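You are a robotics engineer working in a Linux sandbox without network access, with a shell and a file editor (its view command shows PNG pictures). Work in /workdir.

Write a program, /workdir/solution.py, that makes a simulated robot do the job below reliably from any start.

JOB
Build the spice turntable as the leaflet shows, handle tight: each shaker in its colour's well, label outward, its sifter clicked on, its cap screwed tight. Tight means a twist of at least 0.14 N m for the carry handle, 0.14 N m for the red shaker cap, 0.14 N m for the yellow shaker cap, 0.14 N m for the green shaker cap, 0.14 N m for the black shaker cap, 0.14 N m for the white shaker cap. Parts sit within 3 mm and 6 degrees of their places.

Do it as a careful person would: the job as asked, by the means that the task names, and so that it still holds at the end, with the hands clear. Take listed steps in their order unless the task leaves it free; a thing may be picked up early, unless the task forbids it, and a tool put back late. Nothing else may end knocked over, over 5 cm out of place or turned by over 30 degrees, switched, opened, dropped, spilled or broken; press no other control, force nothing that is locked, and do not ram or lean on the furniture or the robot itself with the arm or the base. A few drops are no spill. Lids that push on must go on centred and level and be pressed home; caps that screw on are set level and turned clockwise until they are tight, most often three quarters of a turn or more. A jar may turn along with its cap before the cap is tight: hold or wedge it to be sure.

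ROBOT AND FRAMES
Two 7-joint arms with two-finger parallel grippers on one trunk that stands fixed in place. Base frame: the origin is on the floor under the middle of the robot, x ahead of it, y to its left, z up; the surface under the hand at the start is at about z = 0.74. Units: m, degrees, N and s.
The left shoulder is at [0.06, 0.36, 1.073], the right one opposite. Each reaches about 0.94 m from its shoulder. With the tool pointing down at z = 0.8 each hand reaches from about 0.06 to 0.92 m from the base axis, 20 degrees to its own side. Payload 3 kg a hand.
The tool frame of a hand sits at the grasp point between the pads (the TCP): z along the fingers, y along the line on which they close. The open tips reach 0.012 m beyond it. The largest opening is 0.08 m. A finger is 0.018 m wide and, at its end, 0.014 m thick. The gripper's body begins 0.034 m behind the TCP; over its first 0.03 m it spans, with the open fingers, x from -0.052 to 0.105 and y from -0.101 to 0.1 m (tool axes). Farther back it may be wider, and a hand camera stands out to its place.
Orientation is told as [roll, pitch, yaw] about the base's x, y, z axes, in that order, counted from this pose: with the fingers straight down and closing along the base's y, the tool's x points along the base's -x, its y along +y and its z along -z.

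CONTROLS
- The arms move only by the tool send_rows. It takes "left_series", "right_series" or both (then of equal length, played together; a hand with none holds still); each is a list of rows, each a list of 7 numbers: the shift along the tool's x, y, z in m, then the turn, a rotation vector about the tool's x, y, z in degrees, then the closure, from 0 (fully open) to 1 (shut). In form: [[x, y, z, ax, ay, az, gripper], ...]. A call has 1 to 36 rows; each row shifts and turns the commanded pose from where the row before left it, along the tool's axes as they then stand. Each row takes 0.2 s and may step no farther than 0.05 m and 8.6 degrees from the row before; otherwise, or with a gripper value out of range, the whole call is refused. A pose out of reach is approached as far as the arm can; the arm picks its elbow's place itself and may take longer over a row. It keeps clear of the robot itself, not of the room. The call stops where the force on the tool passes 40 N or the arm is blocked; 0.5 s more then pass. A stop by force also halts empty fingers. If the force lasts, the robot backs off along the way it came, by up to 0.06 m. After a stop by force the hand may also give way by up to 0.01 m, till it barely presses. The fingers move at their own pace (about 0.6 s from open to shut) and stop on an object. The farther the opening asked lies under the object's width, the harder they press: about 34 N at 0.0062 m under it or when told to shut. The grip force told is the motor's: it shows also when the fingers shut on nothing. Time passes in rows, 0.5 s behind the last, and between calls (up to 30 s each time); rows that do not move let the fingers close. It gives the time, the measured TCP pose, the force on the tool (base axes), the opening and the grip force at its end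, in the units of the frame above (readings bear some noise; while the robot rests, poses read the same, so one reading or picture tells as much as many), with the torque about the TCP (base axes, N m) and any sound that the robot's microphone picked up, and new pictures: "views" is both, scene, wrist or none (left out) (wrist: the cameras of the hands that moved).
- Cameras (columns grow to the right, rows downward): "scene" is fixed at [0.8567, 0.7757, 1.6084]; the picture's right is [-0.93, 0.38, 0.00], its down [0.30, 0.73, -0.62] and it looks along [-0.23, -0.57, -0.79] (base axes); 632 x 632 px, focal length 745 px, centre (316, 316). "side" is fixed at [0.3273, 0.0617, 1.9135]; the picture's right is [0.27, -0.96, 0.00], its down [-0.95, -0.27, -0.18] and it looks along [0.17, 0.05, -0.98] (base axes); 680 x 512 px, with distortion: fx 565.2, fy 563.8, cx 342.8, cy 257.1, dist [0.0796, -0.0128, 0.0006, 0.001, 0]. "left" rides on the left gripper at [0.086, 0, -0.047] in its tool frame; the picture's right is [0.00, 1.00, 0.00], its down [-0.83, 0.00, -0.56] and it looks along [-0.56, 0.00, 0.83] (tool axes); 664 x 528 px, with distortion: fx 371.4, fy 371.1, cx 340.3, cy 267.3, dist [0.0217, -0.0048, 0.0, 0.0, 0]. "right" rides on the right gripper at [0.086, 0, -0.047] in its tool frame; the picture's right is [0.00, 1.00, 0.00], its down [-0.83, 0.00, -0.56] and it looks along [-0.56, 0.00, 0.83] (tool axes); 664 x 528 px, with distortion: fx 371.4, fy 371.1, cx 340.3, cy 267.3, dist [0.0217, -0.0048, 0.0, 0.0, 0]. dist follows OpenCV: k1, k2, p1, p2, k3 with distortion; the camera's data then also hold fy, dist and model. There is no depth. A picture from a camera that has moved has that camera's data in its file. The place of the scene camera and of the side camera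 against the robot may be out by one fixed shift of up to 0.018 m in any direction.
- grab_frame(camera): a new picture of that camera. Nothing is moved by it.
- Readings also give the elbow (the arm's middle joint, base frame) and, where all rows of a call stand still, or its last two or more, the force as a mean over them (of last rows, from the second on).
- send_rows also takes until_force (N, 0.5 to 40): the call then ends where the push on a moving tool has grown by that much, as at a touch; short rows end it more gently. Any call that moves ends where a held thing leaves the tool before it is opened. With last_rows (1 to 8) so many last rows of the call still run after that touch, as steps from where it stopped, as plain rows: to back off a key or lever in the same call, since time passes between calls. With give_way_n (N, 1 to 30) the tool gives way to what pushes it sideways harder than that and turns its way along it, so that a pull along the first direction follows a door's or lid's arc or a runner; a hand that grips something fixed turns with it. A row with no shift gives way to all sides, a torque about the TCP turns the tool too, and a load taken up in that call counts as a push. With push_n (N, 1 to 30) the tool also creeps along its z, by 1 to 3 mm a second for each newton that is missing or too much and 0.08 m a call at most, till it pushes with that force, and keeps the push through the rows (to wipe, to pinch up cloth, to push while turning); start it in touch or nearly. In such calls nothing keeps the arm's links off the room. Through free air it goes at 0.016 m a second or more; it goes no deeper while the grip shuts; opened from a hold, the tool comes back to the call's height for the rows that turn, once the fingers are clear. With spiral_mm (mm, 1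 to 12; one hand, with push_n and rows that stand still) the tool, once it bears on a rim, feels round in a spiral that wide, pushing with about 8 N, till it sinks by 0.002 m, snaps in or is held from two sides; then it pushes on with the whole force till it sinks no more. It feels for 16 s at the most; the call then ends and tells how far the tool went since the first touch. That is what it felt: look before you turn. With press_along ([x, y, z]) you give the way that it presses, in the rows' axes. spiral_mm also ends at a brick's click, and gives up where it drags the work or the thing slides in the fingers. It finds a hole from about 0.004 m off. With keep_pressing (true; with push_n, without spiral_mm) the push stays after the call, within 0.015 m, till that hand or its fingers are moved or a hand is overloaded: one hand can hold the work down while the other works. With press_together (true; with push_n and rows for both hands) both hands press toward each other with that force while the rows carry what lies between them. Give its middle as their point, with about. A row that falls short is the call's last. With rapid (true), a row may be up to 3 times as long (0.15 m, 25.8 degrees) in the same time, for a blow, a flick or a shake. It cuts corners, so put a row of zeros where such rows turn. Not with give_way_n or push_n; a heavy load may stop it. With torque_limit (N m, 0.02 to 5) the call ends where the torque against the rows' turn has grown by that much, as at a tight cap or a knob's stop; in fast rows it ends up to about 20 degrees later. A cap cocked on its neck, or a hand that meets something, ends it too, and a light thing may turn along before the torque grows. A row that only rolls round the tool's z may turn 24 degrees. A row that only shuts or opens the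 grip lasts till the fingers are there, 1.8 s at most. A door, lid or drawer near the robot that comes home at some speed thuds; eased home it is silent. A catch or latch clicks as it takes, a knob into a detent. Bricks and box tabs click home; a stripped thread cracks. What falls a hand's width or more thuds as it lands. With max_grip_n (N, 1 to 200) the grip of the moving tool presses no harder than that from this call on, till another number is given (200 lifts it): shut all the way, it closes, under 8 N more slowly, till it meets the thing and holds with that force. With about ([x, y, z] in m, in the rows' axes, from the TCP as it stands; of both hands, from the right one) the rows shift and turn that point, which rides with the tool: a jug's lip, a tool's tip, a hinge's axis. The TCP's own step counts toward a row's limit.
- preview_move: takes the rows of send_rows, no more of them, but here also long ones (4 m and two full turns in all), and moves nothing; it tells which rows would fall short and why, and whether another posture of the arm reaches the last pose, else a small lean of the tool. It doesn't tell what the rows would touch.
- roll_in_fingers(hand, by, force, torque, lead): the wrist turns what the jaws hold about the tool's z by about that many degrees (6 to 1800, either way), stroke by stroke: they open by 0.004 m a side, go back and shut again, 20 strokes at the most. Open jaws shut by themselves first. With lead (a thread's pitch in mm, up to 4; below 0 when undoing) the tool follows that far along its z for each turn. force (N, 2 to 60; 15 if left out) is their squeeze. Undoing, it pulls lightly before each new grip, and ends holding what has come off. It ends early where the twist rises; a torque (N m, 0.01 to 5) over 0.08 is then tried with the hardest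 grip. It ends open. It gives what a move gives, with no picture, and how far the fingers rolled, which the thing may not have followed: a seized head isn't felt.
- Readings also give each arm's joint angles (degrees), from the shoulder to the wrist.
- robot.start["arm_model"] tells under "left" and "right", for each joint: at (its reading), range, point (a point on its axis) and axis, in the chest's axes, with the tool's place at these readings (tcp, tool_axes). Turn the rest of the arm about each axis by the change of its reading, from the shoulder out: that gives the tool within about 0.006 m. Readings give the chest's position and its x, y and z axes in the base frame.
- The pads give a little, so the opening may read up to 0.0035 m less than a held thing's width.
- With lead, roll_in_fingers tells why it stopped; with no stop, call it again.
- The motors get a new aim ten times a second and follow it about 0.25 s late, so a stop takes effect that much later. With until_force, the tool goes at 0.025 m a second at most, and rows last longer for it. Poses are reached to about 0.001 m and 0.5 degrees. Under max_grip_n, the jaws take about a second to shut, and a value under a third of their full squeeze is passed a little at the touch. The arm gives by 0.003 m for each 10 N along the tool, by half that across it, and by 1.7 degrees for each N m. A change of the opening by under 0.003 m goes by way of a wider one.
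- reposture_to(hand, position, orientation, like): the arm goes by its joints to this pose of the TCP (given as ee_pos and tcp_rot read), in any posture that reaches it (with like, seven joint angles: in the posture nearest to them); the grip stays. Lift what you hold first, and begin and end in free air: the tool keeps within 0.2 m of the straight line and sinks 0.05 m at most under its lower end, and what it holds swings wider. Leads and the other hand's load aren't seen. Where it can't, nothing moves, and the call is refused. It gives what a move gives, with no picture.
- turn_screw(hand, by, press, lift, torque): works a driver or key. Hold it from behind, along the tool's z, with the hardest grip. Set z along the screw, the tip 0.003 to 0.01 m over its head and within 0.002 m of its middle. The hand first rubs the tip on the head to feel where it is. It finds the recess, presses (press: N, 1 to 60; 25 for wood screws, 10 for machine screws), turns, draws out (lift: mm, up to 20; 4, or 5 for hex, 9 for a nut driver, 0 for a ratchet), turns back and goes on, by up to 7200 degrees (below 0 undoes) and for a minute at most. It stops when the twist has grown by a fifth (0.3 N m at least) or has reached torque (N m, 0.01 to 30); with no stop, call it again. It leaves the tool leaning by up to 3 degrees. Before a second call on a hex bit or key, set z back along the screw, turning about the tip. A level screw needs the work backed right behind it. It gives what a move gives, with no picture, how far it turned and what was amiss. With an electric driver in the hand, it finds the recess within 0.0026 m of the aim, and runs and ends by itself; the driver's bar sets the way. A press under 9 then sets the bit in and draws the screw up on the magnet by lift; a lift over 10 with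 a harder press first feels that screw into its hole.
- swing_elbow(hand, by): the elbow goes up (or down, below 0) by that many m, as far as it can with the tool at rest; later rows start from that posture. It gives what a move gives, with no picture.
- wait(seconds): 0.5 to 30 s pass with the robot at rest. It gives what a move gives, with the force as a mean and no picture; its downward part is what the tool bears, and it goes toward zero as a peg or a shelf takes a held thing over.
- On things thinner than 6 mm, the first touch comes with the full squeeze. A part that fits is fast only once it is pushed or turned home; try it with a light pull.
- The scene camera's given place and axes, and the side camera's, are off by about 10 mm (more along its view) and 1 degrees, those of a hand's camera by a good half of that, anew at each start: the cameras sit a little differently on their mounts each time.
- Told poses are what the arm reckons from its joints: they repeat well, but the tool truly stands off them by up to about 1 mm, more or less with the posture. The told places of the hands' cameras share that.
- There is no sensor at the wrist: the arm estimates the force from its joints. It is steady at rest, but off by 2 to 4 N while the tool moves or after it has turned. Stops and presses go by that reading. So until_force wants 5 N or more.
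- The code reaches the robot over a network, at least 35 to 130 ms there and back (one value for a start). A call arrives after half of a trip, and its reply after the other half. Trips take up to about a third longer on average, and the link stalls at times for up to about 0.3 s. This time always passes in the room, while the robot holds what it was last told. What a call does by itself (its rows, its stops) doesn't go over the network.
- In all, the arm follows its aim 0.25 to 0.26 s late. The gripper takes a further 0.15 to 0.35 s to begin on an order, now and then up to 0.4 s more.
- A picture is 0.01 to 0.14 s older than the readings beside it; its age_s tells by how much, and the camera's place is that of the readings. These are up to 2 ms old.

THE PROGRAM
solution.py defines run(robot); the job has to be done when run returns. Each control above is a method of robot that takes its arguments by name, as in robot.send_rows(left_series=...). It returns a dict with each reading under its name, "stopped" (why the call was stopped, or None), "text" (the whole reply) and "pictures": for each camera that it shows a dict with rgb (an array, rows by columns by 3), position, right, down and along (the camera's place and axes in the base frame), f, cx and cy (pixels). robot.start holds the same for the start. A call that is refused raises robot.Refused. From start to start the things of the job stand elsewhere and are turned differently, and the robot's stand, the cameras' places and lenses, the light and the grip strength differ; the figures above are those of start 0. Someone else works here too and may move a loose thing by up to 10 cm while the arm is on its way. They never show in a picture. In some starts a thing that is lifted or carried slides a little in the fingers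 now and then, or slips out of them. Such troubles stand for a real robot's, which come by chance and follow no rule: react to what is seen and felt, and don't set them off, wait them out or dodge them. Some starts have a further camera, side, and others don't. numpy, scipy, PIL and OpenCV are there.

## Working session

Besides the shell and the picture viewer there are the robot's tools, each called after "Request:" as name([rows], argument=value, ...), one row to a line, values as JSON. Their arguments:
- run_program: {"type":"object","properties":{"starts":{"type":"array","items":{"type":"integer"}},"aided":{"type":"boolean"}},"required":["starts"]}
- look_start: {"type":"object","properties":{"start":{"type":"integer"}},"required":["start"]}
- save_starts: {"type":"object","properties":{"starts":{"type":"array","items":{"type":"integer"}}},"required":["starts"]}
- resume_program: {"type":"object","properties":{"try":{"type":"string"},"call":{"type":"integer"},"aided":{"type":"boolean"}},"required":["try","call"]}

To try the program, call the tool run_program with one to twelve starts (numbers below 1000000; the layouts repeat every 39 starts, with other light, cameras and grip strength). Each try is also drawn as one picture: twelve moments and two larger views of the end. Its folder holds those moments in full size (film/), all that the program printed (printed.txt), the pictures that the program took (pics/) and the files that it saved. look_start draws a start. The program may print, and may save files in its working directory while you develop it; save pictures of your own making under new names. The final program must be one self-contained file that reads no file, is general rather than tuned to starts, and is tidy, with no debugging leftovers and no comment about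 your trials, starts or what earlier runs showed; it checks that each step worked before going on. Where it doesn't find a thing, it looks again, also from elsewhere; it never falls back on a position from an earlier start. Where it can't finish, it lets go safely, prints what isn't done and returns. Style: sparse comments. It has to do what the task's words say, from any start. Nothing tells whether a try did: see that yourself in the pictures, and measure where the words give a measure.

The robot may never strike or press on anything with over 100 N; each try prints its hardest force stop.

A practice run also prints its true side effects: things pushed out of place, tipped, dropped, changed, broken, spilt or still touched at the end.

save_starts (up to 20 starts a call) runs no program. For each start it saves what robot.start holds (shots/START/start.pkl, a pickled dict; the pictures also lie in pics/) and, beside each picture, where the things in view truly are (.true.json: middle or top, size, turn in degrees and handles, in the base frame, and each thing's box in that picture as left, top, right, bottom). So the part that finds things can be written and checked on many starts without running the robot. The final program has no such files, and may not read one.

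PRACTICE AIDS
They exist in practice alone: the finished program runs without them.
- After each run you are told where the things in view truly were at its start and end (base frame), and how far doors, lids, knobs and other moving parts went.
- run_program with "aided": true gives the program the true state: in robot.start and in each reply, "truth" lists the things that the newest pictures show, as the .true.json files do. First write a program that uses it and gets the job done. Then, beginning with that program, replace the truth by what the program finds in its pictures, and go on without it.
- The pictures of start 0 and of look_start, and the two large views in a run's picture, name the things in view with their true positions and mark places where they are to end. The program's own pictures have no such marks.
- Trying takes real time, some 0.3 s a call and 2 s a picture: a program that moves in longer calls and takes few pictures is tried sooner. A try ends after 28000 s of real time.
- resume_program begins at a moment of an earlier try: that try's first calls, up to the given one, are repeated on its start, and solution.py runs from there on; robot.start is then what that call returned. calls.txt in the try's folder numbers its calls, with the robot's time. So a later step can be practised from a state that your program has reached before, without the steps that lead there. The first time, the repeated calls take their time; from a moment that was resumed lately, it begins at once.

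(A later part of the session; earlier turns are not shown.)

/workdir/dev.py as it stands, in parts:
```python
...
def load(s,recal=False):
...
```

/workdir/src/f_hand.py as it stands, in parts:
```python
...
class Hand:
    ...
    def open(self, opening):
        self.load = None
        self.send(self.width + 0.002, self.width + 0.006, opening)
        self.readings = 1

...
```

```bash
cd /workdir && cat src/i_build.py src/z_debug.py
```

```text
# ---------------------------------------------------------------- the job

# for each kind: how high it sits on its base, and how far it slides on from first touch
SEATS = {"ring": (0.018, 0.045), "deck": (0.027, 0.036), "shaker": (0.007, 0.018),
         "sifter": (0.076, 0.006), "cap": (-0.0025, 0.0115), "handle": (0.032, 0.004)}
# how far a part sinks in one turn, how many degrees it turns before it begins to tighten, and a squeeze
# with which the pads slip at well over the twist asked for, but before the turntable is dragged along
Thread = namedtuple("Thread", "lead free squeeze")
THREADS = {"cap": Thread(0.003, 515, 21), "handle": Thread(0.001, 1410, 29)}
TIGHT = 0.14


class Builder(Worker):
    def base_of(self, thing):
        return self.scene[{"ring": "foot", "deck": "foot", "shaker": "deck", "handle": "deck",
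                           "sifter": f"{thing.colour} shaker", "cap": f"{thing.colour} sifter"}[thing.kind]]

    def seat(self, thing, yaw=0.0):
        """Where the part belongs; only a shaker's seat sets its yaw."""
        seat = self.base_of(thing).pose @ Pose(Z * SEATS[thing.kind][0])
        return seat @ WELLS[thing.colour] if thing.kind == "shaker" else seat.spun(yaw - seat.yaw)

    def delivery(self, thing, hold):
        seat, base = self.seat(thing), self.base_of(thing)
        seats = [seat] if thing.kind == "shaker" else any_way_round(seat)
        things = self.scene.others(thing.name, base.name, f"{thing.colour} shaker")
        swivel = 130.0 if thing.kind in ("cap", "handle") else 20.0 * self.main.side
        return next(deliveries(self.main, thing, hold, seats, things, swivel), None)

    def way_to_seat(self, thing):
        """A grasp with which the main hand can bring the thing straight to its seat."""
        hand, skew = self.main, 16 if thing.kind in ("ring", "deck") else 0
        if thing.pose.tilt > 3 and thing.kind in ("sifter", "cap", "handle"):
            return None
        for grasp in islice(grasps(thing, [hand], self.scene.others(thing.name), skew), 12):
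            if thing.kind == "shaker" and not (thing.labelled or self.find_label(thing)):
                return None
            if (self.delivery(thing, grasp.tool.inverse() @ thing.pose)
                    and self.can_follow(hand, above(hand, grasp.tool), grasp.tool)):
                return grasp
        return None

    def fetch(self, name):
        """Gets the thing into the main hand, held so that it can go to its seat."""
        for _ in range(6):
            if name not in self.scene.things:
                self.search()
            thing = self.scene[name]
            grasp = self.way_to_seat(thing)
            if grasp is None:
                self.move_aside(thing)
                continue
            self.pick(thing, grasp)
            if not thing.inverted:
                return
            self.set_down(self.pass_over(self.main))
        raise Trouble(f"the {name} could not be taken up")

    def carry_along(self, base, pose):
        """Notes a new pose for a fitted part, and for all that sits on it."""
        for name in self.mounted:
            thing = self.scene[name]
            if self.base_of(thing) is base:
                self.carry_along(thing, pose @ base.pose.inverse() @ thing.pose)
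        base.pose = pose

    def measure_base(self, base, views):
        others = [thing for thing in self.scene.others(base.name) if thing is not self.main.load]
        starts = [base.pose.spun(angle) for angle in range(-30, 31, 3)] if base.kind == "deck" else ()
        seen = refit(base, views, (3, 3, 0.1, 0.01, 0.01, 3), others, starts)
        log("  base", base.name, mm(seen.pose.p - base.pose.p), round(wrap(seen.pose.yaw - base.pose.yaw), 1), round(seen.match, 2), len(views))  #D
        if seen.match < 0.3:
            raise SeatMoved(f"the {base.name} is not where it was")
        self.carry_along(base, seen.pose)
        report("  true", base)  #D

    def find_deck(self):
        """Measures the fitted deck from afar, wherever it has got to, and returns the views."""
        deck = self.scene["deck"]
        views, others = self.circle(self.main, deck.middle + Z * 0.03, 3), self.scene.others("deck")
        rims = Relief(views, deck.pose.p[:2] - 0.22, deck.pose.p[:2] + 0.22).candidates("rim", [Pose(deck.pose.p * Z)], 6)
        rim = max((refit(rim, views, LEVEL, others) for rim in (Thing("rim", deck.pose), *rims)), key=attrgetter("match"))
        self.carry_along(self.scene["foot"], self.scene["foot"].pose.shifted(at(rim.pose.p - deck.pose.p, 0)))
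        self.measure_base(deck, views)
        return views

    def aim_at_seat(self, thing):
        """Measures the held part and its seat, and returns the tool's pose with the part seated."""
        hand, base, slide = self.main, self.base_of(thing), SEATS[thing.kind][1]
        tool = self.delivery(thing, hand.hold)
        if tool is None:
            raise Trouble(f"the seat of the {thing.name} is out of reach")
        views = [] if thing.kind == "deck" else self.steep_view(hand, tool, slide + 0.06)
        self.travel(hand, tool.shifted(Z * (slide + 0.025)))
        views.append(hand.look())
        if not self.check_hold(hand, views[-1]):
            raise Trouble(f"the {thing.name} does not sit well in the fingers")
        if thing.colour:
            self.measure_base(self.scene["deck"], views)
        if thing.kind not in ("deck", "shaker"):
            self.measure_base(base, views)
        return self.seat(thing, (tool @ hand.hold).yaw) @ hand.hold.inverse()

    def insert(self, thing):
        hand, slide = self.main, SEATS[thing.kind][1]
        for shifts in ([0 * X], [0 * X, *toward(np.arange(6) * 60.0) * 0.0017]):
            tool = self.aim_at_seat(thing)
            for shift in shifts:
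                goal = tool.shifted(shift)
                hand.move(goal.shifted(Z * (slide + 0.004)))
                log("  above", mm(hand.pose.p - goal.p))  #D
                high = hand.land(goal)
                log("  down", round(high * 1000, 1), mm(hand.pose.p - goal.p))  #D
                if abs(high) < 0.0045 and self.fasten(thing):
                    thing.pose = self.seat(thing, (tool @ hand.hold).yaw)
                    return
                hand.move(hand.aim.at_height(goal.p[2] + slide + 0.004))
        raise Trouble(f"the {thing.name} did not go on")

    def fasten(self, thing):
        """Clicks a sifter on or starts the handle on its thread, and tells whether the part took hold."""
        hand = self.main
        if thing.kind == "sifter":
            for depth in (0.004, 0.006):
                if not hand.snapped:
                    hand.press(depth)
            return hand.snapped
        if thing.kind == "handle":
            thing.turned = 0.0
            self.stroke(thing, 270)
            start = hand.aim
            before = hand.pose.p[2]
            hand.send(start.shifted(Z * 0.003), step=0.0015)
            risen = hand.pose.p[2] - before
            log("  pull", hand.force, round(risen * 1000, 1))  #D
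            hand.send(start)
            return risen < 0.0018
        return True

    def twist(self, thing):
        """The twist against the hand. As the deck spins freely, a cap's twist also shows as a sideways push."""
        hand, twists = self.main, []
        for again in range(2):
            if again:
                hand.note(self.robot.wait(seconds=0.6))
            push = np.cross(hand.force, thing.pose.p - self.scene["deck"].pose.p)[2]
            twists += [hand.torque[2], push] if thing.kind == "cap" else [hand.torque[2]]
        return np.mean(twists)

    def stroke(self, thing, angle, squeeze=200):
        """Turns the held part down its thread, and tells whether it went all the way."""
        hand, start = self.main, self.main.aim
        angle = min(angle, hand.swivel(start) + 135)
        poses = [(start @ hand.hold).spun(-step).shifted(-Z * THREADS[thing.kind].lead * step / 360) @ hand.hold.inverse()
                 for step in np.linspace(0, angle, int(abs(angle) / 8.2) + 2)[1:]]
        went = hand.send(*poses[:5], max_grip_n=squeeze)
        if went and poses[5:]:
            went = hand.send(*poses[5:], torque_limit=0.4)
        thing.turned += hand.swivel(start) - hand.swivel(hand.pose)
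        return went

    def follow(self, thing):
        """Checks from where the hand is that a fitted part is in place; a cap shows how far the deck has turned."""
        deck = self.scene["deck"]
        turns = range(-21, 7, 3) if thing.colour else ()
        seen = refit(thing, [self.main.look()], (2, 2, 1, 0.02, 0.02, 2), self.scene.others(*self.mounted),
                     [deck.pose.spun(angle) @ deck.pose.inverse() @ thing.pose.shifted(-Z * 0.001) for angle in turns])
        report(f"  follow {mm(seen.pose.p - thing.pose.p)}", seen)  #D
        if seen.match < 0.3 or seen.pose.p[2] > thing.pose.p[2] + 0.006:
            self.mounted.remove(thing.name)
            self.lose(thing)
        if thing.kind == "cap":
            angle = wrap(heading(seen.pose.p - deck.pose.p) - heading(thing.pose.p - deck.pose.p))
            self.carry_along(deck, deck.pose.spun(angle))
        if thing.kind in THREADS:
            thing.pose = seen.pose

    def regrip(self, thing, swivel, squeeze):
        hand, grip = self.main, GRIPS[thing.kind]

        def tool():
            pinch = thing.pose.out(Z * (grip.pinch + grip.depth))
            return Pose(pinch, tool_axes(hand.easy_yaw(pinch) + swivel))

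        if np.linalg.norm(hand.pose.p - tool().p) > 0.015:
            self.travel(hand, tool().shifted(Z * 0.04), grip.width + 0.014)
            self.follow(thing)
            hand.reach_down(tool(), thing)
        hand.move(Pose(tool().p, hand.aim.R), tool())
        hand.shut(squeeze)
        if abs(hand.width - grip.width + 0.001) > 0.003:
            raise Trouble(f"the fingers lost the {thing.name}")
        hand.hold = Pose(R=DOWN)

    def screw(self, thing):
        """Runs the part down its thread, then tightens it in short strokes until it resists."""
        hand, thread = self.main, THREADS[thing.kind]
        went, twists = True, [0.0] * 4
        for _ in range(thread.free // 250 + 14):
            swivel, angle, squeeze = 135, thread.free - thing.turned, 200
            tightening = hand.opening and (angle < 15 or not went)
            if tightening:
                # With the pads across the deck's way, a tight cap cannot roll out of them.
                outward = heading(thing.pose.p - self.scene["deck"].pose.p)
                swivel, angle = wrap(outward - hand.easy_yaw(thing.pose.p), -15, 180) + 16, 36
                squeeze = thread.squeeze + 3 * sum(int(twist > TIGHT / 2) for twist in twists[-3:])
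            if hand.opening:
                self.regrip(thing, swivel, squeeze)
            went = self.stroke(thing, angle, squeeze)
            wound = self.twist(thing) if tightening else 0.0
            hand.open(GRIPS[thing.kind].width + 0.014)
            twists.append(wound - self.twist(thing) if tightening else 0.0)
            log("  stroke to %.0f turned %.0f twist %.2f" % (hand.swivel(hand.pose), thing.turned, twists[-1]), went, truth_of(thing))  #D
            self.follow(thing)
            if twists[-1] > 2 * TIGHT or min(twists[-2:]) > 1.4 * TIGHT or np.mean(twists[-4:]) > 1.15 * TIGHT:
                return self.let_go(hand, thing)
        raise Trouble(f"the {thing.name} did not get tight")

    def install(self, name):
        hand = self.main
        if name not in self.mounted:
            if name in ("ring", "deck"):
                self.clear_round_foot()
            self.fetch(name)
            self.insert(hand.load)
            self.mounted.append(name)
        thing = self.scene[name]
        if thing.kind in THREADS:
            return self.screw(thing)
        self.let_go(hand, thing)
        self.follow(thing)
        if thing.kind == "deck":
            self.find_deck()

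    def inspect(self):
        """Looks the finished turntable over, and strikes off what is no longer in its place."""
        views = self.find_deck()
        for top in [thing for thing in self.scene.others() if thing.kind in THREADS]:
            seen = refit(top, views, LEVEL, self.scene.others(top.name))
            report(f"inspect {mm(seen.pose.p - top.pose.p)}", seen)  #D
            if seen.certainty < 0.6:
                self.done = [name for name in self.done if name.split()[0] != top.name.split()[0]]

    def reach_over(self, colour, angle=0):
        """The reach that the main hand has to spare over a well, once the deck is turned by the angle."""
        well = self.scene["deck"].pose.spun(angle) @ WELLS[colour]
        return self.main.spare_reach(Pose(at(well.p, TABLE + 0.13), DOWN))

    def spin_deck(self, colours):
        """Turns the deck by a seated shaker, to bring the wells of these colours within reach."""
        hand, deck = self.main, self.scene["deck"]

        def turned(pose, angle):
            return deck.pose.spun(angle) @ deck.pose.inverse() @ pose

        def cost(angle):
            return sum(max(0.029 - self.reach_over(colour, angle), 0) for colour in colours) + abs(angle) * 1e-5

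        shakers = [self.scene[name] for name in self.mounted if name.endswith("shaker")]
        for angle, shaker, side in product(sorted(range(-170, 171, 10), key=cost), shakers, range(0, 360, 90)):
            hold = Pose(Z * 0.062, tool_axes(side))
            arc = np.linspace(0, angle, abs(angle) // 5 + 1)
            tools = [turned(shaker.pose @ hold, step) for step in arc]
            if (all(hand.reaches(tool, 0.004) for tool in tools)
                    and all(room(hand, tool, 0.054, self.scene.others(*self.mounted)) > 0.005 for tool in tools[::2])):
                break
        else:
            raise Trouble("the deck cannot be turned")
        log("spin", angle, shaker.name, side)  #D
        views = self.steep_view(hand, tools[0], 0.1)
        self.travel(hand, tools[0].shifted(Z * 0.055), 0.054)
        views.append(hand.look())
        self.measure_base(deck, views)
        start = self.seat(shaker) @ hold
        hand.reach_down(start, shaker)
        hand.shut(15)
        hand.send(*(turned(start, step) for step in arc[1:]))
        log("  spun", hand.force, hand.torque)  #D
        self.let_go(hand, shaker)
        for thing in [self.scene[name] for name in self.mounted if self.scene[name].colour] + [deck]:
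            thing.pose = turned(thing.pose, angle)
        self.measure_base(deck, self.steep_view(hand, hand.aim, 0.05) or [hand.look()])

    def clear_round_foot(self):
        """Moves away the parts that the finished turntable would hem in, and measures the foot."""
        foot = self.scene["foot"]
        ghost = Thing("turntable", foot.pose)

        def hemmed_in(thing):
            things, skew = self.scene.others(thing.name) + [ghost], 76 if thing.pose.tilt > 60 else 20
            return apart(thing.middle, ghost.middle) < 0.2 and thing.kind not in ("ring", "deck") and (
                ghost.distance(thing.skin).min() < 0.008 or not next(grasps(thing, self.hands, things, skew), None))

        for _ in range(8):
            thing = next(filter(hemmed_in, self.loose()), None)
            if thing is None:
                break
            self.move_aside(thing)
        self.confirm(foot, self.circle(self.main, foot.middle, 2, 0.22))
        if "ring" in self.mounted:
            self.scene["ring"].pose = self.seat(self.scene["ring"])

    def attempt(self, step, *arguments):
        """Does a step, and after trouble clears the hands and does it again."""
        trouble = None
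        for _ in range(7):
            try:
                if trouble:
                    self.free_hands()
                if isinstance(trouble, SeatMoved) and "deck" in self.mounted:
                    self.find_deck()
                return step(*arguments)
            except (Trouble, self.robot.Refused) as caught:
                log("TROUBLE", caught)  #D
                trouble = caught
        raise Trouble(trouble)

    def free_hands(self):
        """Backs the hands off, looks for what they dropped and sets down what they still hold."""
        drops = []
        for hand in self.hands:
            hand.resync()
            carried = hand.load and hand.load.name not in self.mounted
            if carried and not hand.holds:
                del self.scene.things[hand.load.name]
                drops.append(hand.pose.p)
            if not (hand.opening or carried and hand.holds):
                hand.open(min(hand.width + 0.012, FULL_OPENING))
            if hand.pose.tilt < 100:
                hand.draw_back(hand.rest)
            elif hand.pose.p[2] < TABLE + 0.2:
                hand.send(within_reach(hand, backed_off(hand.aim, 0.05)), step=0.02)
        for place in drops:
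            self.search(place)
        for hand in self.hands:
            if hand.load:
                self.set_down(hand)

    def install_next(self, kind):
        """Fits a part of this kind, choosing one that is easy to reach and keeps the deck in balance."""
        def reach(name):
            return self.reach_over(name.split()[0]) if kind in COLOURED else 1

        def imbalance(name):
            shakers = {other for other in (name, *self.mounted) if other.endswith("shaker")}
            return round(np.linalg.norm(sum((WELLS[other.split()[0]].p for other in shakers), 0 * X)), 2)

        names = [name for name in self.left_to_do() if name.endswith(kind)]
        names = [name for name in names if name in self.mounted] or names
        if max(map(reach, names)) < 0.009:
            self.spin_deck([name.split()[0] for name in names])
        name = min(names, key=lambda name: (reach(name) < 0.009, imbalance(name), -reach(name)))
        self.install(name)
        self.done.append(name)

    def build(self):
        if not restore(self): self.attempt(self.survey)  #D
        #F self.attempt(self.survey)
        for name in self.left_to_do():
            checkpoint(self)  #D
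            self.attempt(self.install_next, name.split()[-1])
        self.attempt(self.inspect)

    def left_to_do(self):
        return [name for name in PARTS if name not in self.done]

    def withdraw(self):
        self.free_hands()
        for hand in self.hands:
            self.travel(hand, hand.rest)


def run(robot):
    robot = Logged(robot)  #D
    builder = Builder(robot)
    try:
        builder.build()
        final_look(builder)  #D
    except Trouble as trouble:
        print("Stopped:", trouble)
    try:
        builder.attempt(builder.withdraw)
    except Trouble as trouble:
        print("The hands are not clear:", trouble)
    left = builder.left_to_do()
    print("Not fitted: " + ", ".join(left) if left else "The turntable is built.")
    log("END")  #D


import pickle, time, os
DBG = []
_D = dict(truth={}, calls=0, t=0.0, t0=time.time(), cpu=0)
np.set_printoptions(suppress=True, linewidth=200)
_N = {'turntable foot':'foot','bearing ring':'ring','turntable deck':'deck','chili shaker':'red shaker','mustard shaker':'yellow shaker','dill shaker':'green shaker','pepper shaker':'black shaker','garlic shaker':'white shaker','carry handle':'handle'}
class Logged:
    def __init__(s, r): s.r = r; s.start = r.start; s.Refused = r.Refused
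    def __getattr__(s, n):
        def f(**k):
            _D['calls'] += 1; r = getattr(s.r, n)(**k); _D['t'] = r.get('time_s', _D['t'])
            if n == 'preview_move' and 'every row is in reach' not in r['text']: log('   preview', r['text'][:150].replace('\n', ' '))
            h = [l for l in r['text'].split('\n') if 'heard' in l and 'snap' not in l]
            if h: log('   HEARD', h)
            _D['truth'].update({_N.get(t['name'], t['name'].replace('shaker cap', 'cap')): t for t in r.get('truth', [])})
            return r
        return f
def mm(v): return '[' + ' '.join('%.1f' % (x * 1000) for x in v) + ']'
def log(*a):
    with open('log.txt', 'a') as f: print('%d %.0f' % (_D['calls'], _D['t']), *a, file=f)
    if a[0] == 'END': print('sim', _D['t'], 'real', round(time.time() - _D['t0']), 'cpu', round(time.process_time()), 'calls', _D['calls'])
def keep(reply, hand):
    with open('views.pkl', 'ab') as f: pickle.dump(dict(call=_D['calls'], hand=hand.name, tool=(hand.pose.p, hand.pose.R), width=hand.width, load=hand.load and (hand.load.name, hand.hold.p, hand.hold.R), truth=dict(_D['truth']), pic={k: v for k, v in reply['pictures'][hand.name].items() if k != 'rgb'}), f)
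def report(tag, k):
    t = _D['truth'].get(k.name)
    log(tag, k.name, k.middle.round(3), 'tilt %.0f match %.2f' % (k.pose.tilt, k.match), *(('err', mm(k.middle - t['centre']), 'tilt', t['tilt'], 'dyaw %.0f' % (wrap(k.pose.yaw - t['yaw'] + 90) * (k.shape.period > 0))) if t else ()))
def truth_in(k, tool, hold):
    t = _D['truth'].get(k.name)
    return t and (mm(tool.into(np.array(t['centre'])) - hold.out(Z * k.shape.height / 2)), t['tilt'])
def truth_of(k):
    T = _D['truth']; t = T.get(k.name); s = T.get(f'{k.colour} shaker')
    return t and (t['centre'], t['yaw'], t['tilt'], s and s['yaw'], T['deck']['yaw']) or ''
def heard(hand): return [l for l in hand.text.split('\n') if 'heard' in l]
def checkpoint(b):
    st = dict(things={n: (k.kind, k.colour, k.pose.p, k.pose.R, k.labelled) for n, k in b.scene.things.items()}, mounted=list(b.mounted), done=list(b.done), hands=[(h.mount.p, h.mount.R, h.cast) for h in b.hands], main=b.hands.index(b.main), calls=_D['calls'])
    pickle.dump(st, open('state_%d.pkl' % _D['calls'], 'wb')); log('checkpoint')
def final_look(b):
    b.travel(b.main, b.main.aim.shifted(Z * .01), FULL_OPENING); vs = b.circle(b.main, b.scene['deck'].middle + Z * .03, 3, .27)
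    cv2.imwrite('final.jpg', np.hstack([(v.tone[20:420, 120:560, ::-1] / 128 - 25).clip(0, 255).astype(np.uint8) for v in vs]))
def restore(b):
    if not RESUME: return False
    st = pickle.load(open(RESUME, 'rb')); _D['calls'] = st['calls']; b.mounted = st['mounted']; b.done = st.get('done') or ['foot'] + b.mounted; b.main = b.hands[st['main']]
    for n, (kind, c, p, R, l) in st['things'].items(): b.scene.things[n] = Thing(kind, Pose(p, R), c); b.scene[n].labelled = l
    for h, (p, R, c) in zip(b.hands, st['hands']): h.mount = Pose(p, R); h.cast = c
    return True
```

Request:
run_program(starts=[9,15,16,11,17,19,8,12], aided=true)

```text
start 9: the program ran to its end; ended at 1064 s after 868 calls; force stops 0; side effects: none; picture: runs/044_start9/film.png
truly, at the start (base frame, m): turntable foot middle [0.74, 0.27, 0.784], turned -90.0 degrees; bearing ring middle [0.79, 0.405, 0.756], turned -90.0 degrees; turntable deck middle [0.756, 0.605, 0.766], turned -174.0 degrees; chili shaker middle [0.632, 0.415, 0.793], turned 160.0 degrees; mustard shaker middle [0.603, 0.496, 0.793], turned 91.0 degrees; dill shaker middle [0.643, 0.14, 0.793], turned 176.0 degrees; pepper shaker middle [0.514, 0.155, 0.781], turned 96.0 degrees; garlic shaker middle [0.609, -0.003, 0.793], turned -76.0 degrees; red sifter middle [0.639, -0.068, 0.756], turned -93.0 degrees; red shaker cap middle [0.791, 0.122, 0.762], turned -111.0 degrees; yellow sifter middle [0.542, -0.036, 0.756], turned -81.0 degrees; yellow shaker cap middle [0.751, -0.085, 0.762], turned -177.0 degrees; green sifter middle [0.494, 0.038, 0.744], turned 143.0 degrees; green shaker cap middle [0.653, -0.151, 0.75], turned 58.0 degrees; black sifter middle [0.735, 0.003, 0.756],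 turned 91.0 degrees; black shaker cap middle [0.754, -0.156, 0.75], turned 12.0 degrees
truly, at the end (base frame, m): turntable foot middle [0.74, 0.271, 0.784], turned -90.0 degrees; bearing ring middle [0.74, 0.271, 0.774], turned -77.0 degrees; turntable deck middle [0.74, 0.271, 0.793], turned 148.0 degrees; chili shaker middle [0.773, 0.324, 0.827], turned 146.0 degrees; mustard shaker middle [0.7, 0.319, 0.827], turned -142.0 degrees; dill shaker middle [0.683, 0.248, 0.827], turned -70.0 degrees; pepper shaker middle [0.744, 0.209, 0.827], turned 2.0 degrees; garlic shaker middle [0.8, 0.256, 0.827], turned 74.0 degrees; red sifter middle [0.773, 0.324, 0.867], turned -83.0 degrees; red shaker cap middle [0.773, 0.324, 0.864], turned -106.0 degrees; yellow sifter middle [0.7, 0.319, 0.867], turned -55.0 degrees; yellow shaker cap middle [0.7, 0.319, 0.864], turned 135.0 degrees; green sifter middle [0.683, 0.248, 0.867], turned 126.0 degrees; green shaker cap middle [0.683, 0.248, 0.864], turned 16.0 degrees; black sifter middle [0.744, 0.209, 0.867], turned 107.0 degrees; black shaker cap middle [0.744, 0.209, 0.864], turned -9.0 degrees
The turntable is built.
sim 1064.3 real 2424 cpu 88 calls 868

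start 15: the program ran to its end; ended at 744 s after 697 calls; force stops 0; side effects: none; picture: runs/044_start15/film.png
truly, at the start (base frame, m): turntable foot middle [0.79, 0.22, 0.784], turned -90.0 degrees; bearing ring middle [0.84, 0.355, 0.756], turned -90.0 degrees; turntable deck middle [0.709, 0.547, 0.766], turned 131.0 degrees; chili shaker middle [0.526, 0.011, 0.761], turned 21.0 degrees; mustard shaker middle [0.593, 0.12, 0.793], turned 64.0 degrees; dill shaker middle [0.605, 0.327, 0.793], turned 128.0 degrees; pepper shaker middle [0.567, 0.189, 0.781], turned -6.0 degrees; garlic shaker middle [0.86, -0.047, 0.793], turned -1.0 degrees; red sifter middle [0.74, -0.012, 0.756], turned 153.0 degrees; red shaker cap middle [0.702, -0.143, 0.762], turned 79.0 degrees; yellow sifter middle [0.6, -0.164, 0.752], turned -101.0 degrees; yellow shaker cap middle [0.753, 0.084, 0.762], turned 151.0 degrees; green sifter middle [0.687, -0.225, 0.744], turned -54.0 degrees; green shaker cap middle [0.834, 0.062, 0.762], turned -160.0 degrees; black sifter middle [0.634, -0.071, 0.756], turned 109.0 degrees; black shaker cap middle [0.551, -0.076, 0.75], turned -18.0 degrees
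truly, at the end (base frame, m): turntable foot middle [0.79, 0.22, 0.784], turned -90.0 degrees; bearing ring middle [0.791, 0.22, 0.774], turned -92.0 degrees; turntable deck middle [0.791, 0.22, 0.793], turned -3.0 degrees; chili shaker middle [0.788, 0.158, 0.827], turned -3.0 degrees; mustard shaker middle [0.849, 0.198, 0.827], turned 70.0 degrees; dill shaker middle [0.83, 0.268, 0.827], turned 140.0 degrees; pepper shaker middle [0.756, 0.271, 0.827], turned -147.0 degrees; garlic shaker middle [0.731, 0.203, 0.827], turned -74.0 degrees; red sifter middle [0.788, 0.158, 0.867], turned -177.0 degrees; red shaker cap middle [0.702, -0.143, 0.762], turned 79.0 degrees; yellow sifter middle [0.849, 0.198, 0.867], turned -96.0 degrees; yellow shaker cap middle [0.753, 0.084, 0.762], turned 151.0 degrees; green sifter middle [0.83, 0.268, 0.867], turned -44.0 degrees; green shaker cap middle [0.45, 0.28, 0.75], turned -40.0 degrees; black sifter middle [0.756, 0.271, 0.867], turned 60.0 degrees; black shaker cap middle [0.551, -0.076, 0.75], turned -18.0 degrees
Stopped: there is no way to take hold of the white cap
Not fitted: red cap, yellow cap, green cap, black cap, white cap, handle
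sim 743.6 real 1439 cpu 97 calls 697

start 16: the program ran to its end; ended at 1261 s after 1014 calls; force stops 0; side effects: none; picture: runs/044_start16/film.png
truly, at the start (base frame, m): turntable foot middle [0.69, 0.22, 0.784], turned -90.0 degrees; bearing ring middle [0.526, 0.463, 0.756], turned -106.0 degrees; turntable deck middle [0.691, 0.586, 0.766], turned -83.0 degrees; chili shaker middle [0.61, -0.008, 0.793], turned 6.0 degrees; mustard shaker middle [0.697, 0.432, 0.793], turned 121.0 degrees; dill shaker middle [0.551, 0.181, 0.793], turned -4.0 degrees; pepper shaker middle [0.442, 0.122, 0.781], turned -29.0 degrees; garlic shaker middle [0.432, 0.045, 0.761], turned -5.0 degrees; red sifter middle [0.607, -0.154, 0.756], turned 110.0 degrees; red shaker cap middle [0.535, 0.113, 0.762], turned 117.0 degrees; yellow sifter middle [0.725, -0.066, 0.756], turned 114.0 degrees; yellow shaker cap middle [0.764, 0.082, 0.762], turned -167.0 degrees; green sifter middle [0.893, -0.082, 0.744], turned -58.0 degrees; green shaker cap middle [0.449, 0.225, 0.75], turned -43.0 degrees; black sifter middle [0.35, 0.062, 0.744], turned 100.0 degrees; black shaker cap middle [0.789, -0.085, 0.762], turned 63.0 degrees
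truly, at the end (base frame, m): turntable foot middle [0.691, 0.22, 0.784], turned -90.0 degrees; bearing ring middle [0.691, 0.22, 0.774], turned -93.0 degrees; turntable deck middle [0.691, 0.221, 0.793], turned -126.0 degrees; chili shaker middle [0.64, 0.257, 0.827], turned -127.0 degrees; mustard shaker middle [0.641, 0.183, 0.827], turned -55.0 degrees; dill shaker middle [0.71, 0.162, 0.827], turned 17.0 degrees; pepper shaker middle [0.753, 0.221, 0.827], turned 88.0 degrees; garlic shaker middle [0.71, 0.28, 0.827], turned 161.0 degrees; red sifter middle [0.64, 0.257, 0.867], turned 116.0 degrees; red shaker cap middle [0.64, 0.257, 0.864], turned 19.0 degrees; yellow sifter middle [0.641, 0.183, 0.867], turned 150.0 degrees; yellow shaker cap middle [0.641, 0.183, 0.864], turned 74.0 degrees; green sifter middle [0.71, 0.162, 0.867], turned -152.0 degrees; green shaker cap middle [0.71, 0.162, 0.864], turned -141.0 degrees; black sifter middle [0.753, 0.221, 0.867], turned 120.0 degrees; black shaker cap middle [0.753, 0.221, 0.864], turned 41.0 degrees
The turntable is built.
sim 1260.8 real 2687 cpu 99 calls 1014

start 11: the program ran to its end; ended at 1095 s after 950 calls; force stops 0; side effects: none; picture: runs/044_start11/film.png
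truly, at the start (base frame, m): turntable foot middle [0.69, 0.17, 0.784], turned -90.0 degrees; bearing ring middle [0.74, 0.305, 0.756], turned -90.0 degrees; turntable deck middle [0.618, 0.476, 0.766], turned 121.0 degrees; chili shaker middle [0.574, 0.085, 0.793], turned 88.0 degrees; mustard shaker middle [0.454, 0.284, 0.781], turned 83.0 degrees; dill shaker middle [0.629, -0.015, 0.793], turned -12.0 degrees; pepper shaker middle [0.552, 0.181, 0.793], turned -76.0 degrees; garlic shaker middle [0.742, -0.018, 0.793], turned 70.0 degrees; red sifter middle [0.655, -0.215, 0.754], turned 92.0 degrees; red shaker cap middle [0.743, -0.27, 0.75], turned 165.0 degrees; yellow sifter middle [0.607, -0.094, 0.756], turned 46.0 degrees; yellow shaker cap middle [0.454, 0.032, 0.75], turned -89.0 degrees; green sifter middle [0.579, -0.254, 0.744], turned 173.0 degrees; green shaker cap middle [0.559, -0.002, 0.762], turned 97.0 degrees; black sifter middle [0.894, -0.099, 0.744], turned 30.0 degrees; black shaker cap middle [0.477, -0.182, 0.757], turned -122.0 degrees
truly, at the end (base frame, m): turntable foot middle [0.69, 0.171, 0.784], turned -90.0 degrees; bearing ring middle [0.69, 0.171, 0.774], turned -93.0 degrees; turntable deck middle [0.69, 0.172, 0.793], turned 81.0 degrees; chili shaker middle [0.751, 0.162, 0.827], turned 79.0 degrees; mustard shaker middle [0.718, 0.227, 0.827], turned 150.0 degrees; dill shaker middle [0.646, 0.216, 0.827], turned -137.0 degrees; pepper shaker middle [0.634, 0.144, 0.827], turned -65.0 degrees; garlic shaker middle [0.699, 0.11, 0.827], turned 7.0 degrees; red sifter middle [0.751, 0.162, 0.867], turned 123.0 degrees; red shaker cap middle [0.751, 0.162, 0.864], turned 171.0 degrees; yellow sifter middle [0.718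, 0.227, 0.867], turned 78.0 degrees; yellow shaker cap middle [0.718, 0.227, 0.864], turned 162.0 degrees; green sifter middle [0.646, 0.216, 0.867], turned -124.0 degrees; green shaker cap middle [0.646, 0.216, 0.864], turned 40.0 degrees; black sifter middle [0.634, 0.144, 0.867], turned -37.0 degrees; black shaker cap middle [0.634, 0.144, 0.864], turned -106.0 degrees
The turntable is built.
sim 1095.0 real 2343 cpu 92 calls 950

start 17: the program ran to its end; ended at 1252 s after 1110 calls; force stops 0; side effects: none; picture: runs/044_start17/film.png
truly, at the start (base frame, m): turntable foot middle [0.74, 0.12, 0.784], turned -90.0 degrees; bearing ring middle [0.813, 0.239, 0.756], turned -173.0 degrees; turntable deck middle [0.67, 0.422, 0.766], turned 114.0 degrees; chili shaker middle [0.61, 0.171, 0.793], turned -90.0 degrees; mustard shaker middle [0.474, 0.126, 0.761], turned 108.0 degrees; dill shaker middle [0.609, -0.149, 0.793], turned 145.0 degrees; pepper shaker middle [0.687, 0.241, 0.793], turned 179.0 degrees; garlic shaker middle [0.494, -0.25, 0.781], turned -139.0 degrees; red sifter middle [0.69, -0.209, 0.756], turned -118.0 degrees; red shaker cap middle [0.795, -0.224, 0.762], turned -114.0 degrees; yellow sifter middle [0.415, -0.002, 0.744], turned 113.0 degrees; yellow shaker cap middle [0.681, -0.275, 0.757], turned -87.0 degrees; green sifter middle [0.591, -0.266, 0.753], turned 159.0 degrees; green shaker cap middle [0.886, -0.181, 0.75], turned 49.0 degrees; black sifter middle [0.709, -0.111, 0.756], turned -79.0 degrees; black shaker cap middle [0.697, -0.025, 0.762], turned 174.0 degrees
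truly, at the end (base frame, m): turntable foot middle [0.741, 0.121, 0.784], turned -90.0 degrees; bearing ring middle [0.742, 0.121, 0.774], turned 140.0 degrees; turntable deck middle [0.741, 0.122, 0.793], turned 76.0 degrees; chili shaker middle [0.802, 0.107, 0.827], turned 74.0 degrees; mustard shaker middle [0.774, 0.174, 0.827], turned 146.0 degrees; dill shaker middle [0.701, 0.169, 0.827], turned -142.0 degrees; pepper shaker middle [0.684, 0.099, 0.827], turned -70.0 degrees; garlic shaker middle [0.746, 0.06, 0.827], turned 2.0 degrees; red sifter middle [0.802, 0.107, 0.867], turned -103.0 degrees; red shaker cap middle [0.802, 0.107, 0.864], turned -136.0 degrees; yellow sifter middle [0.774, 0.174, 0.867], turned 126.0 degrees; yellow shaker cap middle [0.774, 0.174, 0.864], turned -153.0 degrees; green sifter middle [0.701, 0.169, 0.867], turned 5.0 degrees; green shaker cap middle [0.701, 0.169, 0.864], turned -117.0 degrees; black sifter middle [0.684, 0.099, 0.867], turned -50.0 degrees; black shaker cap middle [0.684, 0.099, 0.864], turned -16.0 degrees
The turntable is built.
sim 1252.4 real 2651 cpu 91 calls 1110

start 19: the program ran to its end; ended at 1188 s after 987 calls; force stops 0; side effects: none; picture: runs/044_start19/film.png
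truly, at the start (base frame, m): turntable foot middle [0.74, 0.17, 0.784], turned -90.0 degrees; bearing ring middle [0.591, 0.141, 0.756], turned 71.0 degrees; turntable deck middle [0.732, 0.401, 0.766], turned 174.0 degrees; chili shaker middle [0.551, -0.198, 0.793], turned 91.0 degrees; mustard shaker middle [0.462, 0.39, 0.761], turned -105.0 degrees; dill shaker middle [0.59, 0.02, 0.793], turned -90.0 degrees; pepper shaker middle [0.546, 0.299, 0.793], turned 180.0 degrees; garlic shaker middle [0.509, 0.045, 0.781], turned 44.0 degrees; red sifter middle [0.644, -0.117, 0.756], turned -24.0 degrees; red shaker cap middle [0.713, -0.184, 0.762], turned -4.0 degrees; yellow sifter middle [0.545, -0.082, 0.756], turned 82.0 degrees; yellow shaker cap middle [0.657, -0.001, 0.762], turned 72.0 degrees; green sifter middle [0.535, -0.141, 0.754], turned -153.0 degrees; green shaker cap middle [0.609, 0.243, 0.762], turned -141.0 degrees; black sifter middle [0.796, -0.194, 0.756], turned 40.0 degrees; black shaker cap middle [0.816, -0.261, 0.75], turned -62.0 degrees
truly, at the end (base frame, m): turntable foot middle [0.74, 0.171, 0.784], turned -90.0 degrees; bearing ring middle [0.741, 0.171, 0.774], turned 100.0 degrees; turntable deck middle [0.741, 0.171, 0.793], turned 131.0 degrees; chili shaker middle [0.787, 0.212, 0.827], turned 129.0 degrees; mustard shaker middle [0.716, 0.228, 0.827], turned -158.0 degrees; dill shaker middle [0.679, 0.165, 0.827], turned -87.0 degrees; pepper shaker middle [0.727, 0.111, 0.827], turned -15.0 degrees; garlic shaker middle [0.794, 0.14, 0.827], turned 57.0 degrees; red sifter middle [0.787, 0.212, 0.867], turned -45.0 degrees; red shaker cap middle [0.787, 0.212, 0.864], turned -22.0 degrees; yellow sifter middle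 [0.716, 0.228, 0.867], turned 92.0 degrees; yellow shaker cap middle [0.716, 0.228, 0.864], turned 7.0 degrees; green sifter middle [0.679, 0.165, 0.867], turned -84.0 degrees; green shaker cap middle [0.679, 0.165, 0.864], turned -92.0 degrees; black sifter middle [0.727, 0.111, 0.867], turned 64.0 degrees; black shaker cap middle [0.727, 0.111, 0.864], turned -74.0 degrees
The turntable is built.
sim 1188.2 real 2643 cpu 114 calls 987

start 8: the program ran to its end; ended at 1167 s after 1018 calls; force stops 0; side effects: none; picture: runs/044_start8/film.png
truly, at the start (base frame, m): turntable foot middle [0.69, 0.22, 0.784], turned -90.0 degrees; bearing ring middle [0.74, 0.355, 0.756], turned -90.0 degrees; turntable deck middle [0.65, 0.527, 0.766], turned 173.0 degrees; chili shaker middle [0.421, 0.367, 0.761], turned -2.0 degrees; mustard shaker middle [0.55, 0.237, 0.793], turned 88.0 degrees; dill shaker middle [0.506, 0.044, 0.793], turned -123.0 degrees; pepper shaker middle [0.602, 0.355, 0.793], turned 119.0 degrees; garlic shaker middle [0.566, -0.198, 0.781], turned 30.0 degrees; red sifter middle [0.43, 0.122, 0.744], turned -78.0 degrees; red shaker cap middle [0.605, 0.063, 0.762], turned 91.0 degrees; yellow sifter middle [0.729, 0.063, 0.756], turned -3.0 degrees; yellow shaker cap middle [0.607, -0.112, 0.762], turned -99.0 degrees; green sifter middle [0.858, -0.071, 0.744], turned -45.0 degrees; green shaker cap middle [0.545, -0.068, 0.762], turned -163.0 degrees; black sifter middle [0.601, -0.029, 0.756], turned 89.0 degrees; black shaker cap middle [0.479, -0.146, 0.757], turned -79.0 degrees
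truly, at the end (base frame, m): turntable foot middle [0.691, 0.22, 0.784], turned -90.0 degrees; bearing ring middle [0.691, 0.219, 0.774], turned -95.0 degrees; turntable deck middle [0.691, 0.22, 0.793], turned 114.0 degrees; chili shaker middle [0.748, 0.246, 0.827], turned 112.0 degrees; mustard shaker middle [0.684, 0.282, 0.827], turned -176.0 degrees; dill shaker middle [0.63, 0.233, 0.827], turned -104.0 degrees; pepper shaker middle [0.66, 0.166, 0.827], turned -32.0 degrees; garlic shaker middle [0.733, 0.174, 0.827], turned 40.0 degrees; red sifter middle [0.748, 0.246, 0.867], turned -72.0 degrees; red shaker cap middle [0.748, 0.246, 0.864], turned 41.0 degrees; yellow sifter middle [0.684, 0.282, 0.867], turned -40.0 degrees; yellow shaker cap middle [0.684, 0.282, 0.864], turned -152.0 degrees; green sifter middle [0.63, 0.233, 0.867], turned -127.0 degrees; green shaker cap middle [0.63, 0.233, 0.864], turned 151.0 degrees; black sifter middle [0.66, 0.166, 0.867], turned 111.0 degrees; black shaker cap middle [0.66, 0.166, 0.864], turned -60.0 degrees
The turntable is built.
sim 1166.8 real 2613 cpu 100 calls 1018

start 12: the program ran to its end; ended at 1217 s after 1052 calls; force stops 0; side effects: none; picture: runs/044_start12/film.png
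truly, at the start (base frame, m): turntable foot middle [0.74, 0.12, 0.784], turned -90.0 degrees; bearing ring middle [0.577, 0.362, 0.756], turned 82.0 degrees; turntable deck middle [0.781, 0.446, 0.766], turned 92.0 degrees; chili shaker middle [0.465, 0.242, 0.761], turned -19.0 degrees; mustard shaker middle [0.473, -0.078, 0.761], turned 92.0 degrees; dill shaker middle [0.507, 0.19, 0.781], turned -16.0 degrees; pepper shaker middle [0.773, 0.27, 0.793], turned 132.0 degrees; garlic shaker middle [0.873, -0.241, 0.781], turned 170.0 degrees; red sifter middle [0.735, -0.06, 0.756], turned 44.0 degrees; red shaker cap middle [0.789, 0.003, 0.762], turned 10.0 degrees; yellow sifter middle [0.653, -0.09, 0.756], turned -100.0 degrees; yellow shaker cap middle [0.702, -0.317, 0.75], turned -106.0 degrees; green sifter middle [0.637, -0.267, 0.753], turned -5.0 degrees; green shaker cap middle [0.529, 0.003, 0.758], turned -131.0 degrees; black sifter middle [0.654, -0.146, 0.756], turned 9.0 degrees; black shaker cap middle [0.511, -0.179, 0.75], turned -48.0 degrees
truly, at the end (base frame, m): turntable foot middle [0.74, 0.12, 0.784], turned -90.0 degrees; bearing ring middle [0.74, 0.121, 0.774], turned 79.0 degrees; turntable deck middle [0.74, 0.121, 0.793], turned 66.0 degrees; chili shaker middle [0.797, 0.096, 0.827], turned 64.0 degrees; mustard shaker middle [0.781, 0.167, 0.827], turned 137.0 degrees; dill shaker middle [0.709, 0.175, 0.827], turned -152.0 degrees; pepper shaker middle [0.679, 0.108, 0.827], turned -80.0 degrees; garlic shaker middle [0.734, 0.059, 0.827], turned -8.0 degrees; red sifter middle [0.797, 0.096, 0.867], turned 63.0 degrees; red shaker cap middle [0.797, 0.096, 0.864], turned -85.0 degrees; yellow sifter middle [0.781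, 0.167, 0.867], turned -95.0 degrees; yellow shaker cap middle [0.781, 0.167, 0.864], turned -124.0 degrees; green sifter middle [0.709, 0.175, 0.867], turned 11.0 degrees; green shaker cap middle [0.709, 0.175, 0.864], turned 83.0 degrees; black sifter middle [0.679, 0.108, 0.867], turned 28.0 degrees; black shaker cap middle [0.679, 0.108, 0.864], turned -10.0 degrees
The turntable is built.
sim 1217.3 real 2600 cpu 102 calls 1052
```

```bash
cd /workdir && for d in runs/044_start*; do echo == $d; grep -E "TROUBLE|HEARD|CLINGS|SLID" $d/log.txt | cut -c1-190 | head -14; done; grep -E "white cap" runs/044_start15/log.txt | head -20; ls runs/044_start15 | head -50
```

```text
== runs/044_start11
146 153 TROUBLE the black shaker was not where it should be
657 669   hold black cap [-0.3 -0.2 -0.3] [-1.5 0.4 2.2] [0.  0.1 0. ] 0.82 0.83 true-seen ('[1.0 -0.9 -0.1]', 0) SLID
== runs/044_start12
189 192 TROUBLE the deck slipped out of the fingers
288 288 TROUBLE the white shaker slipped out of the fingers
== runs/044_start15
272 301 TROUBLE the black shaker slipped out of the fingers
300 328   hold black shaker [-0.4 0.2 0.3] [-2.1 -0.6 -1.9] [ 0.1 -6.3  2.5] 0.53 0.3 true-seen ('[12.7 3.5 40.0]', 0) SLID
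303 330 TROUBLE the black shaker slipped out of the fingers
693 739 TROUBLE the white cap was not where it should be
693 739 TROUBLE there is no way to take hold of the white cap
693 739 TROUBLE there is no way to take hold of the white cap
693 739 TROUBLE there is no way to take hold of the white cap
693 739 TROUBLE there is no way to take hold of the white cap
693 739 TROUBLE there is no way to take hold of the white cap
693 739 TROUBLE there is no way to take hold of the white cap
== runs/044_start16
== runs/044_start17
365 369 TROUBLE the black shaker was not where it should be
== runs/044_start19
== runs/044_start8
340 337 TROUBLE the red shaker was not where it should be
== runs/044_start9
357 375   hold green sifter [-0.0 0.5 -0.0] [0.0 0.1 4.6] [ 0.   1.7 -0. ] 0.85 0.87 true-seen ('[0.3 -1.0 -0.8]', 2) SLID
94 76 found white cap [ 0.861 -0.202  0.751] tilt 0 match 0.63
678 728 pick white cap right tool [ 0.86  -0.204  0.756] swivel 4 lean [ 17. -10.   0.] open 0.058
681 732   confirm white cap [0.1 0.0 0.0] 0.1 1
693 739 review ['white cap']
693 739 refound white cap [ 0.957 -0.218  0.751] tilt 0 match 0.93
693 739 TROUBLE the white cap was not where it should be
693 739 TROUBLE there is no way to take hold of the white cap
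693 739 TROUBLE there is no way to take hold of the white cap
693 739 TROUBLE there is no way to take hold of the white cap
693 739 TROUBLE there is no way to take hold of the white cap
693 739 TROUBLE there is no way to take hold of the white cap
693 739 TROUBLE there is no way to take hold of the white cap
calls.txt
film
film.png
log.txt
pics
printed.txt
solution.py
state_148.pkl
state_185.pkl
state_210.pkl
state_259.pkl
state_350.pkl
state_375.pkl
state_449.pkl
state_475.pkl
state_528.pkl
state_581.pkl
state_634.pkl
state_674.pkl
state_94.pkl
views.pkl
```

View /workdir/runs/044_start15/film.png

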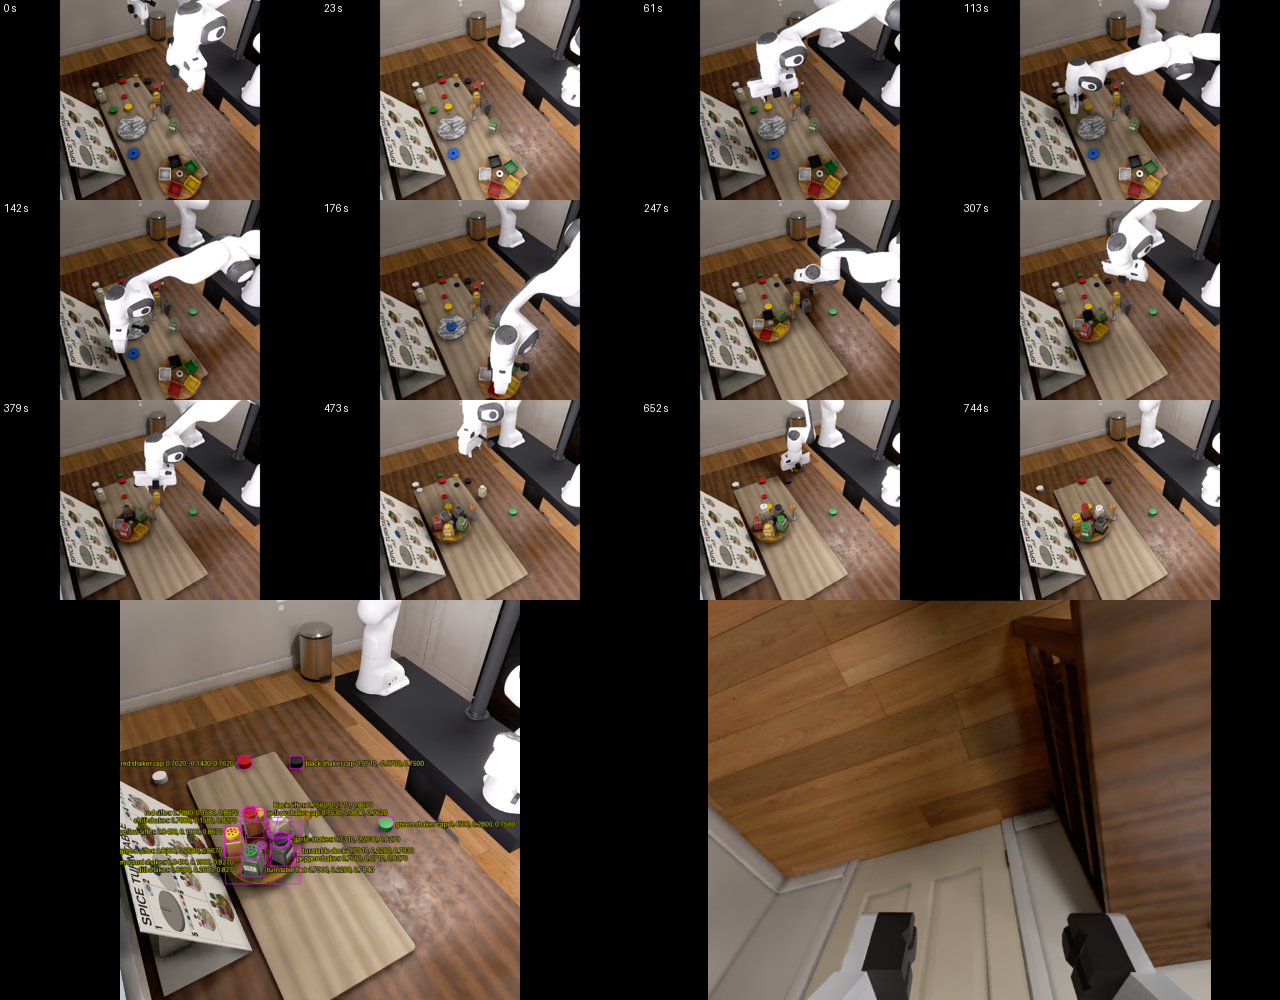

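```bash
cd /workdir && awk '$1>=178 && $1<=204' runs/044_start12/log.txt | cut -c1-170; echo ...; awk '$1>=283 && $1<=304' runs/044_start12/log.txt | cut -c1-170; echo ===; awk '$1>=266 && $1<=320' runs/044_start15/log.txt | cut -c1-170; python3 - <<'E'
import pickle
for s in (0,4,9,12,15,16):
    d=pickle.load(open(f'shots/{s}/start.pkl','rb')); print(s,d['chest position'])
E
```

```text
178 181 pick deck left tool [0.78  0.446 0.775] swivel -5 lean [-0.  0.  0.] open 0.038
181 183   confirm deck [0.4 -0.2 -0.2] 0.87 1
184 186   confirm deck [0.2 -0.1 -0.4] 0.85 1
184 186   confirm deck [-0.0 0.0 -0.0] 0.86 2
184 186   seen False deck [0.781 0.446 0.765] tilt 0 match 0.86 err [-0.3 -0.0 -0.6] tilt 0 dyaw -0
187 191   shut 0.0269 [ 0.5 -1.2 -1.1]
189 192 TROUBLE the deck slipped out of the fingers
203 203 review ['deck']
203 203 refound deck [0.779 0.446 0.765] tilt 0 match 0.77 err [-0.5 0.2 -0.7] tilt 0 dyaw -0
...
283 280   confirm white shaker [-0.3 0.4 -0.1] 0.6 1
283 280   confirm white shaker [0.4 -0.2 -0.2] 0.54 2
283 280   seen False white shaker [ 0.874 -0.241  0.78 ] tilt 0 match 0.54 err [0.8 0.4 -1.1] tilt 0 dyaw -1
286 286   shut 0.0419 [-0.1  0.3  0.8]
288 288    stop right stopped in row 3 (right hand): the held thing left the tool; the commanded pose is now the measured one [-0.8 -0.4 -1.8] [ 0.1 -0.1 -0.3] [ 0.2 -0.2
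288 288 TROUBLE the white shaker slipped out of the fingers
302 298 review ['white shaker']
302 298 refound white shaker [ 0.871 -0.241  0.78 ] tilt 0 match 0.53 err [-0.3 -0.1 -0.5] tilt 0 dyaw -1
304 298 pick white shaker right tool [ 0.87  -0.241  0.795] swivel -63 lean [ -2. -10.   0.] open 0.058
===
267 293   confirm black shaker [0.2 0.2 -0.0] 0.61 1
267 293   confirm black shaker [0.0 -0.1 -0.0] 0.57 2
267 293   seen False black shaker [0.567 0.189 0.781] tilt 0 match 0.57 err [-0.3 0.5 -0.0] tilt 0 dyaw -1
270 299   shut 0.0418 [0.  0.7 1.4]
272 301    stop left stopped in row 3 (left hand): the held thing left the tool; the commanded pose is now the measured one [-0.4 -1.0 -0.5] [-0.   0.1 -0. ] [0.7 1.  2. 
272 301 TROUBLE the black shaker slipped out of the fingers
286 312 review ['black shaker']
286 312 refound black shaker [0.564 0.188 0.781] tilt 0 match 0.58 err [0.0 -0.0 -0.3] tilt 0 dyaw -179
288 312 pick black shaker left tool [0.563 0.188 0.796] swivel 59 lean [ -1. -15.   0.] open 0.058
291 319   confirm black shaker [0.6 0.3 -0.0] 0.48 1
294 321   confirm black shaker [-0.2 0.2 0.0] 0.61 1
294 321   confirm black shaker [0.2 -0.1 0.0] 0.55 2
294 321   seen False black shaker [0.565 0.188 0.781] tilt 0 match 0.55 err [0.6 0.4 -0.3] tilt 0 dyaw -180
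297 327   shut 0.0418 [-0.6  0.7 -0.6]
300 328   hold black shaker [-0.4 0.2 0.3] [-2.1 -0.6 -1.9] [ 0.1 -6.3  2.5] 0.53 0.3 true-seen ('[12.7 3.5 40.0]', 0) SLID
301 328 set down black shaker [0.45  0.14  0.796] swivel -16 lean [-15.   0.   0.]
303 330    stop left stopped in row 1 (left hand): the held thing left the tool; the commanded pose is now the measured one [50.8 113.8 -4.2] [-21.9   0.  -82.2] [-1.3  0
303 330 TROUBLE the black shaker slipped out of the fingers
308 334   untwist left [ 73. -10. -54. 140. -10.  51.   8.]
310 338    now [ 19. -11.   0. 135.  -0.  61.   0.]
319 344 review ['black shaker']
319 344 refound black shaker [0.559 0.193 0.781] tilt 0 match 0.58 err [-0.8 0.5 -0.1] tilt 0 dyaw -180
0 [0.0001, -0.0, 1.0731]
4 [0.0001, 0.0002, 1.073]
9 [0.0, -0.0, 1.073]
12 [-0.0, 0.0001, 1.0731]
15 [0.0002, 0.0001, 1.073]
16 [0.0, 0.0001, 1.0731]
```

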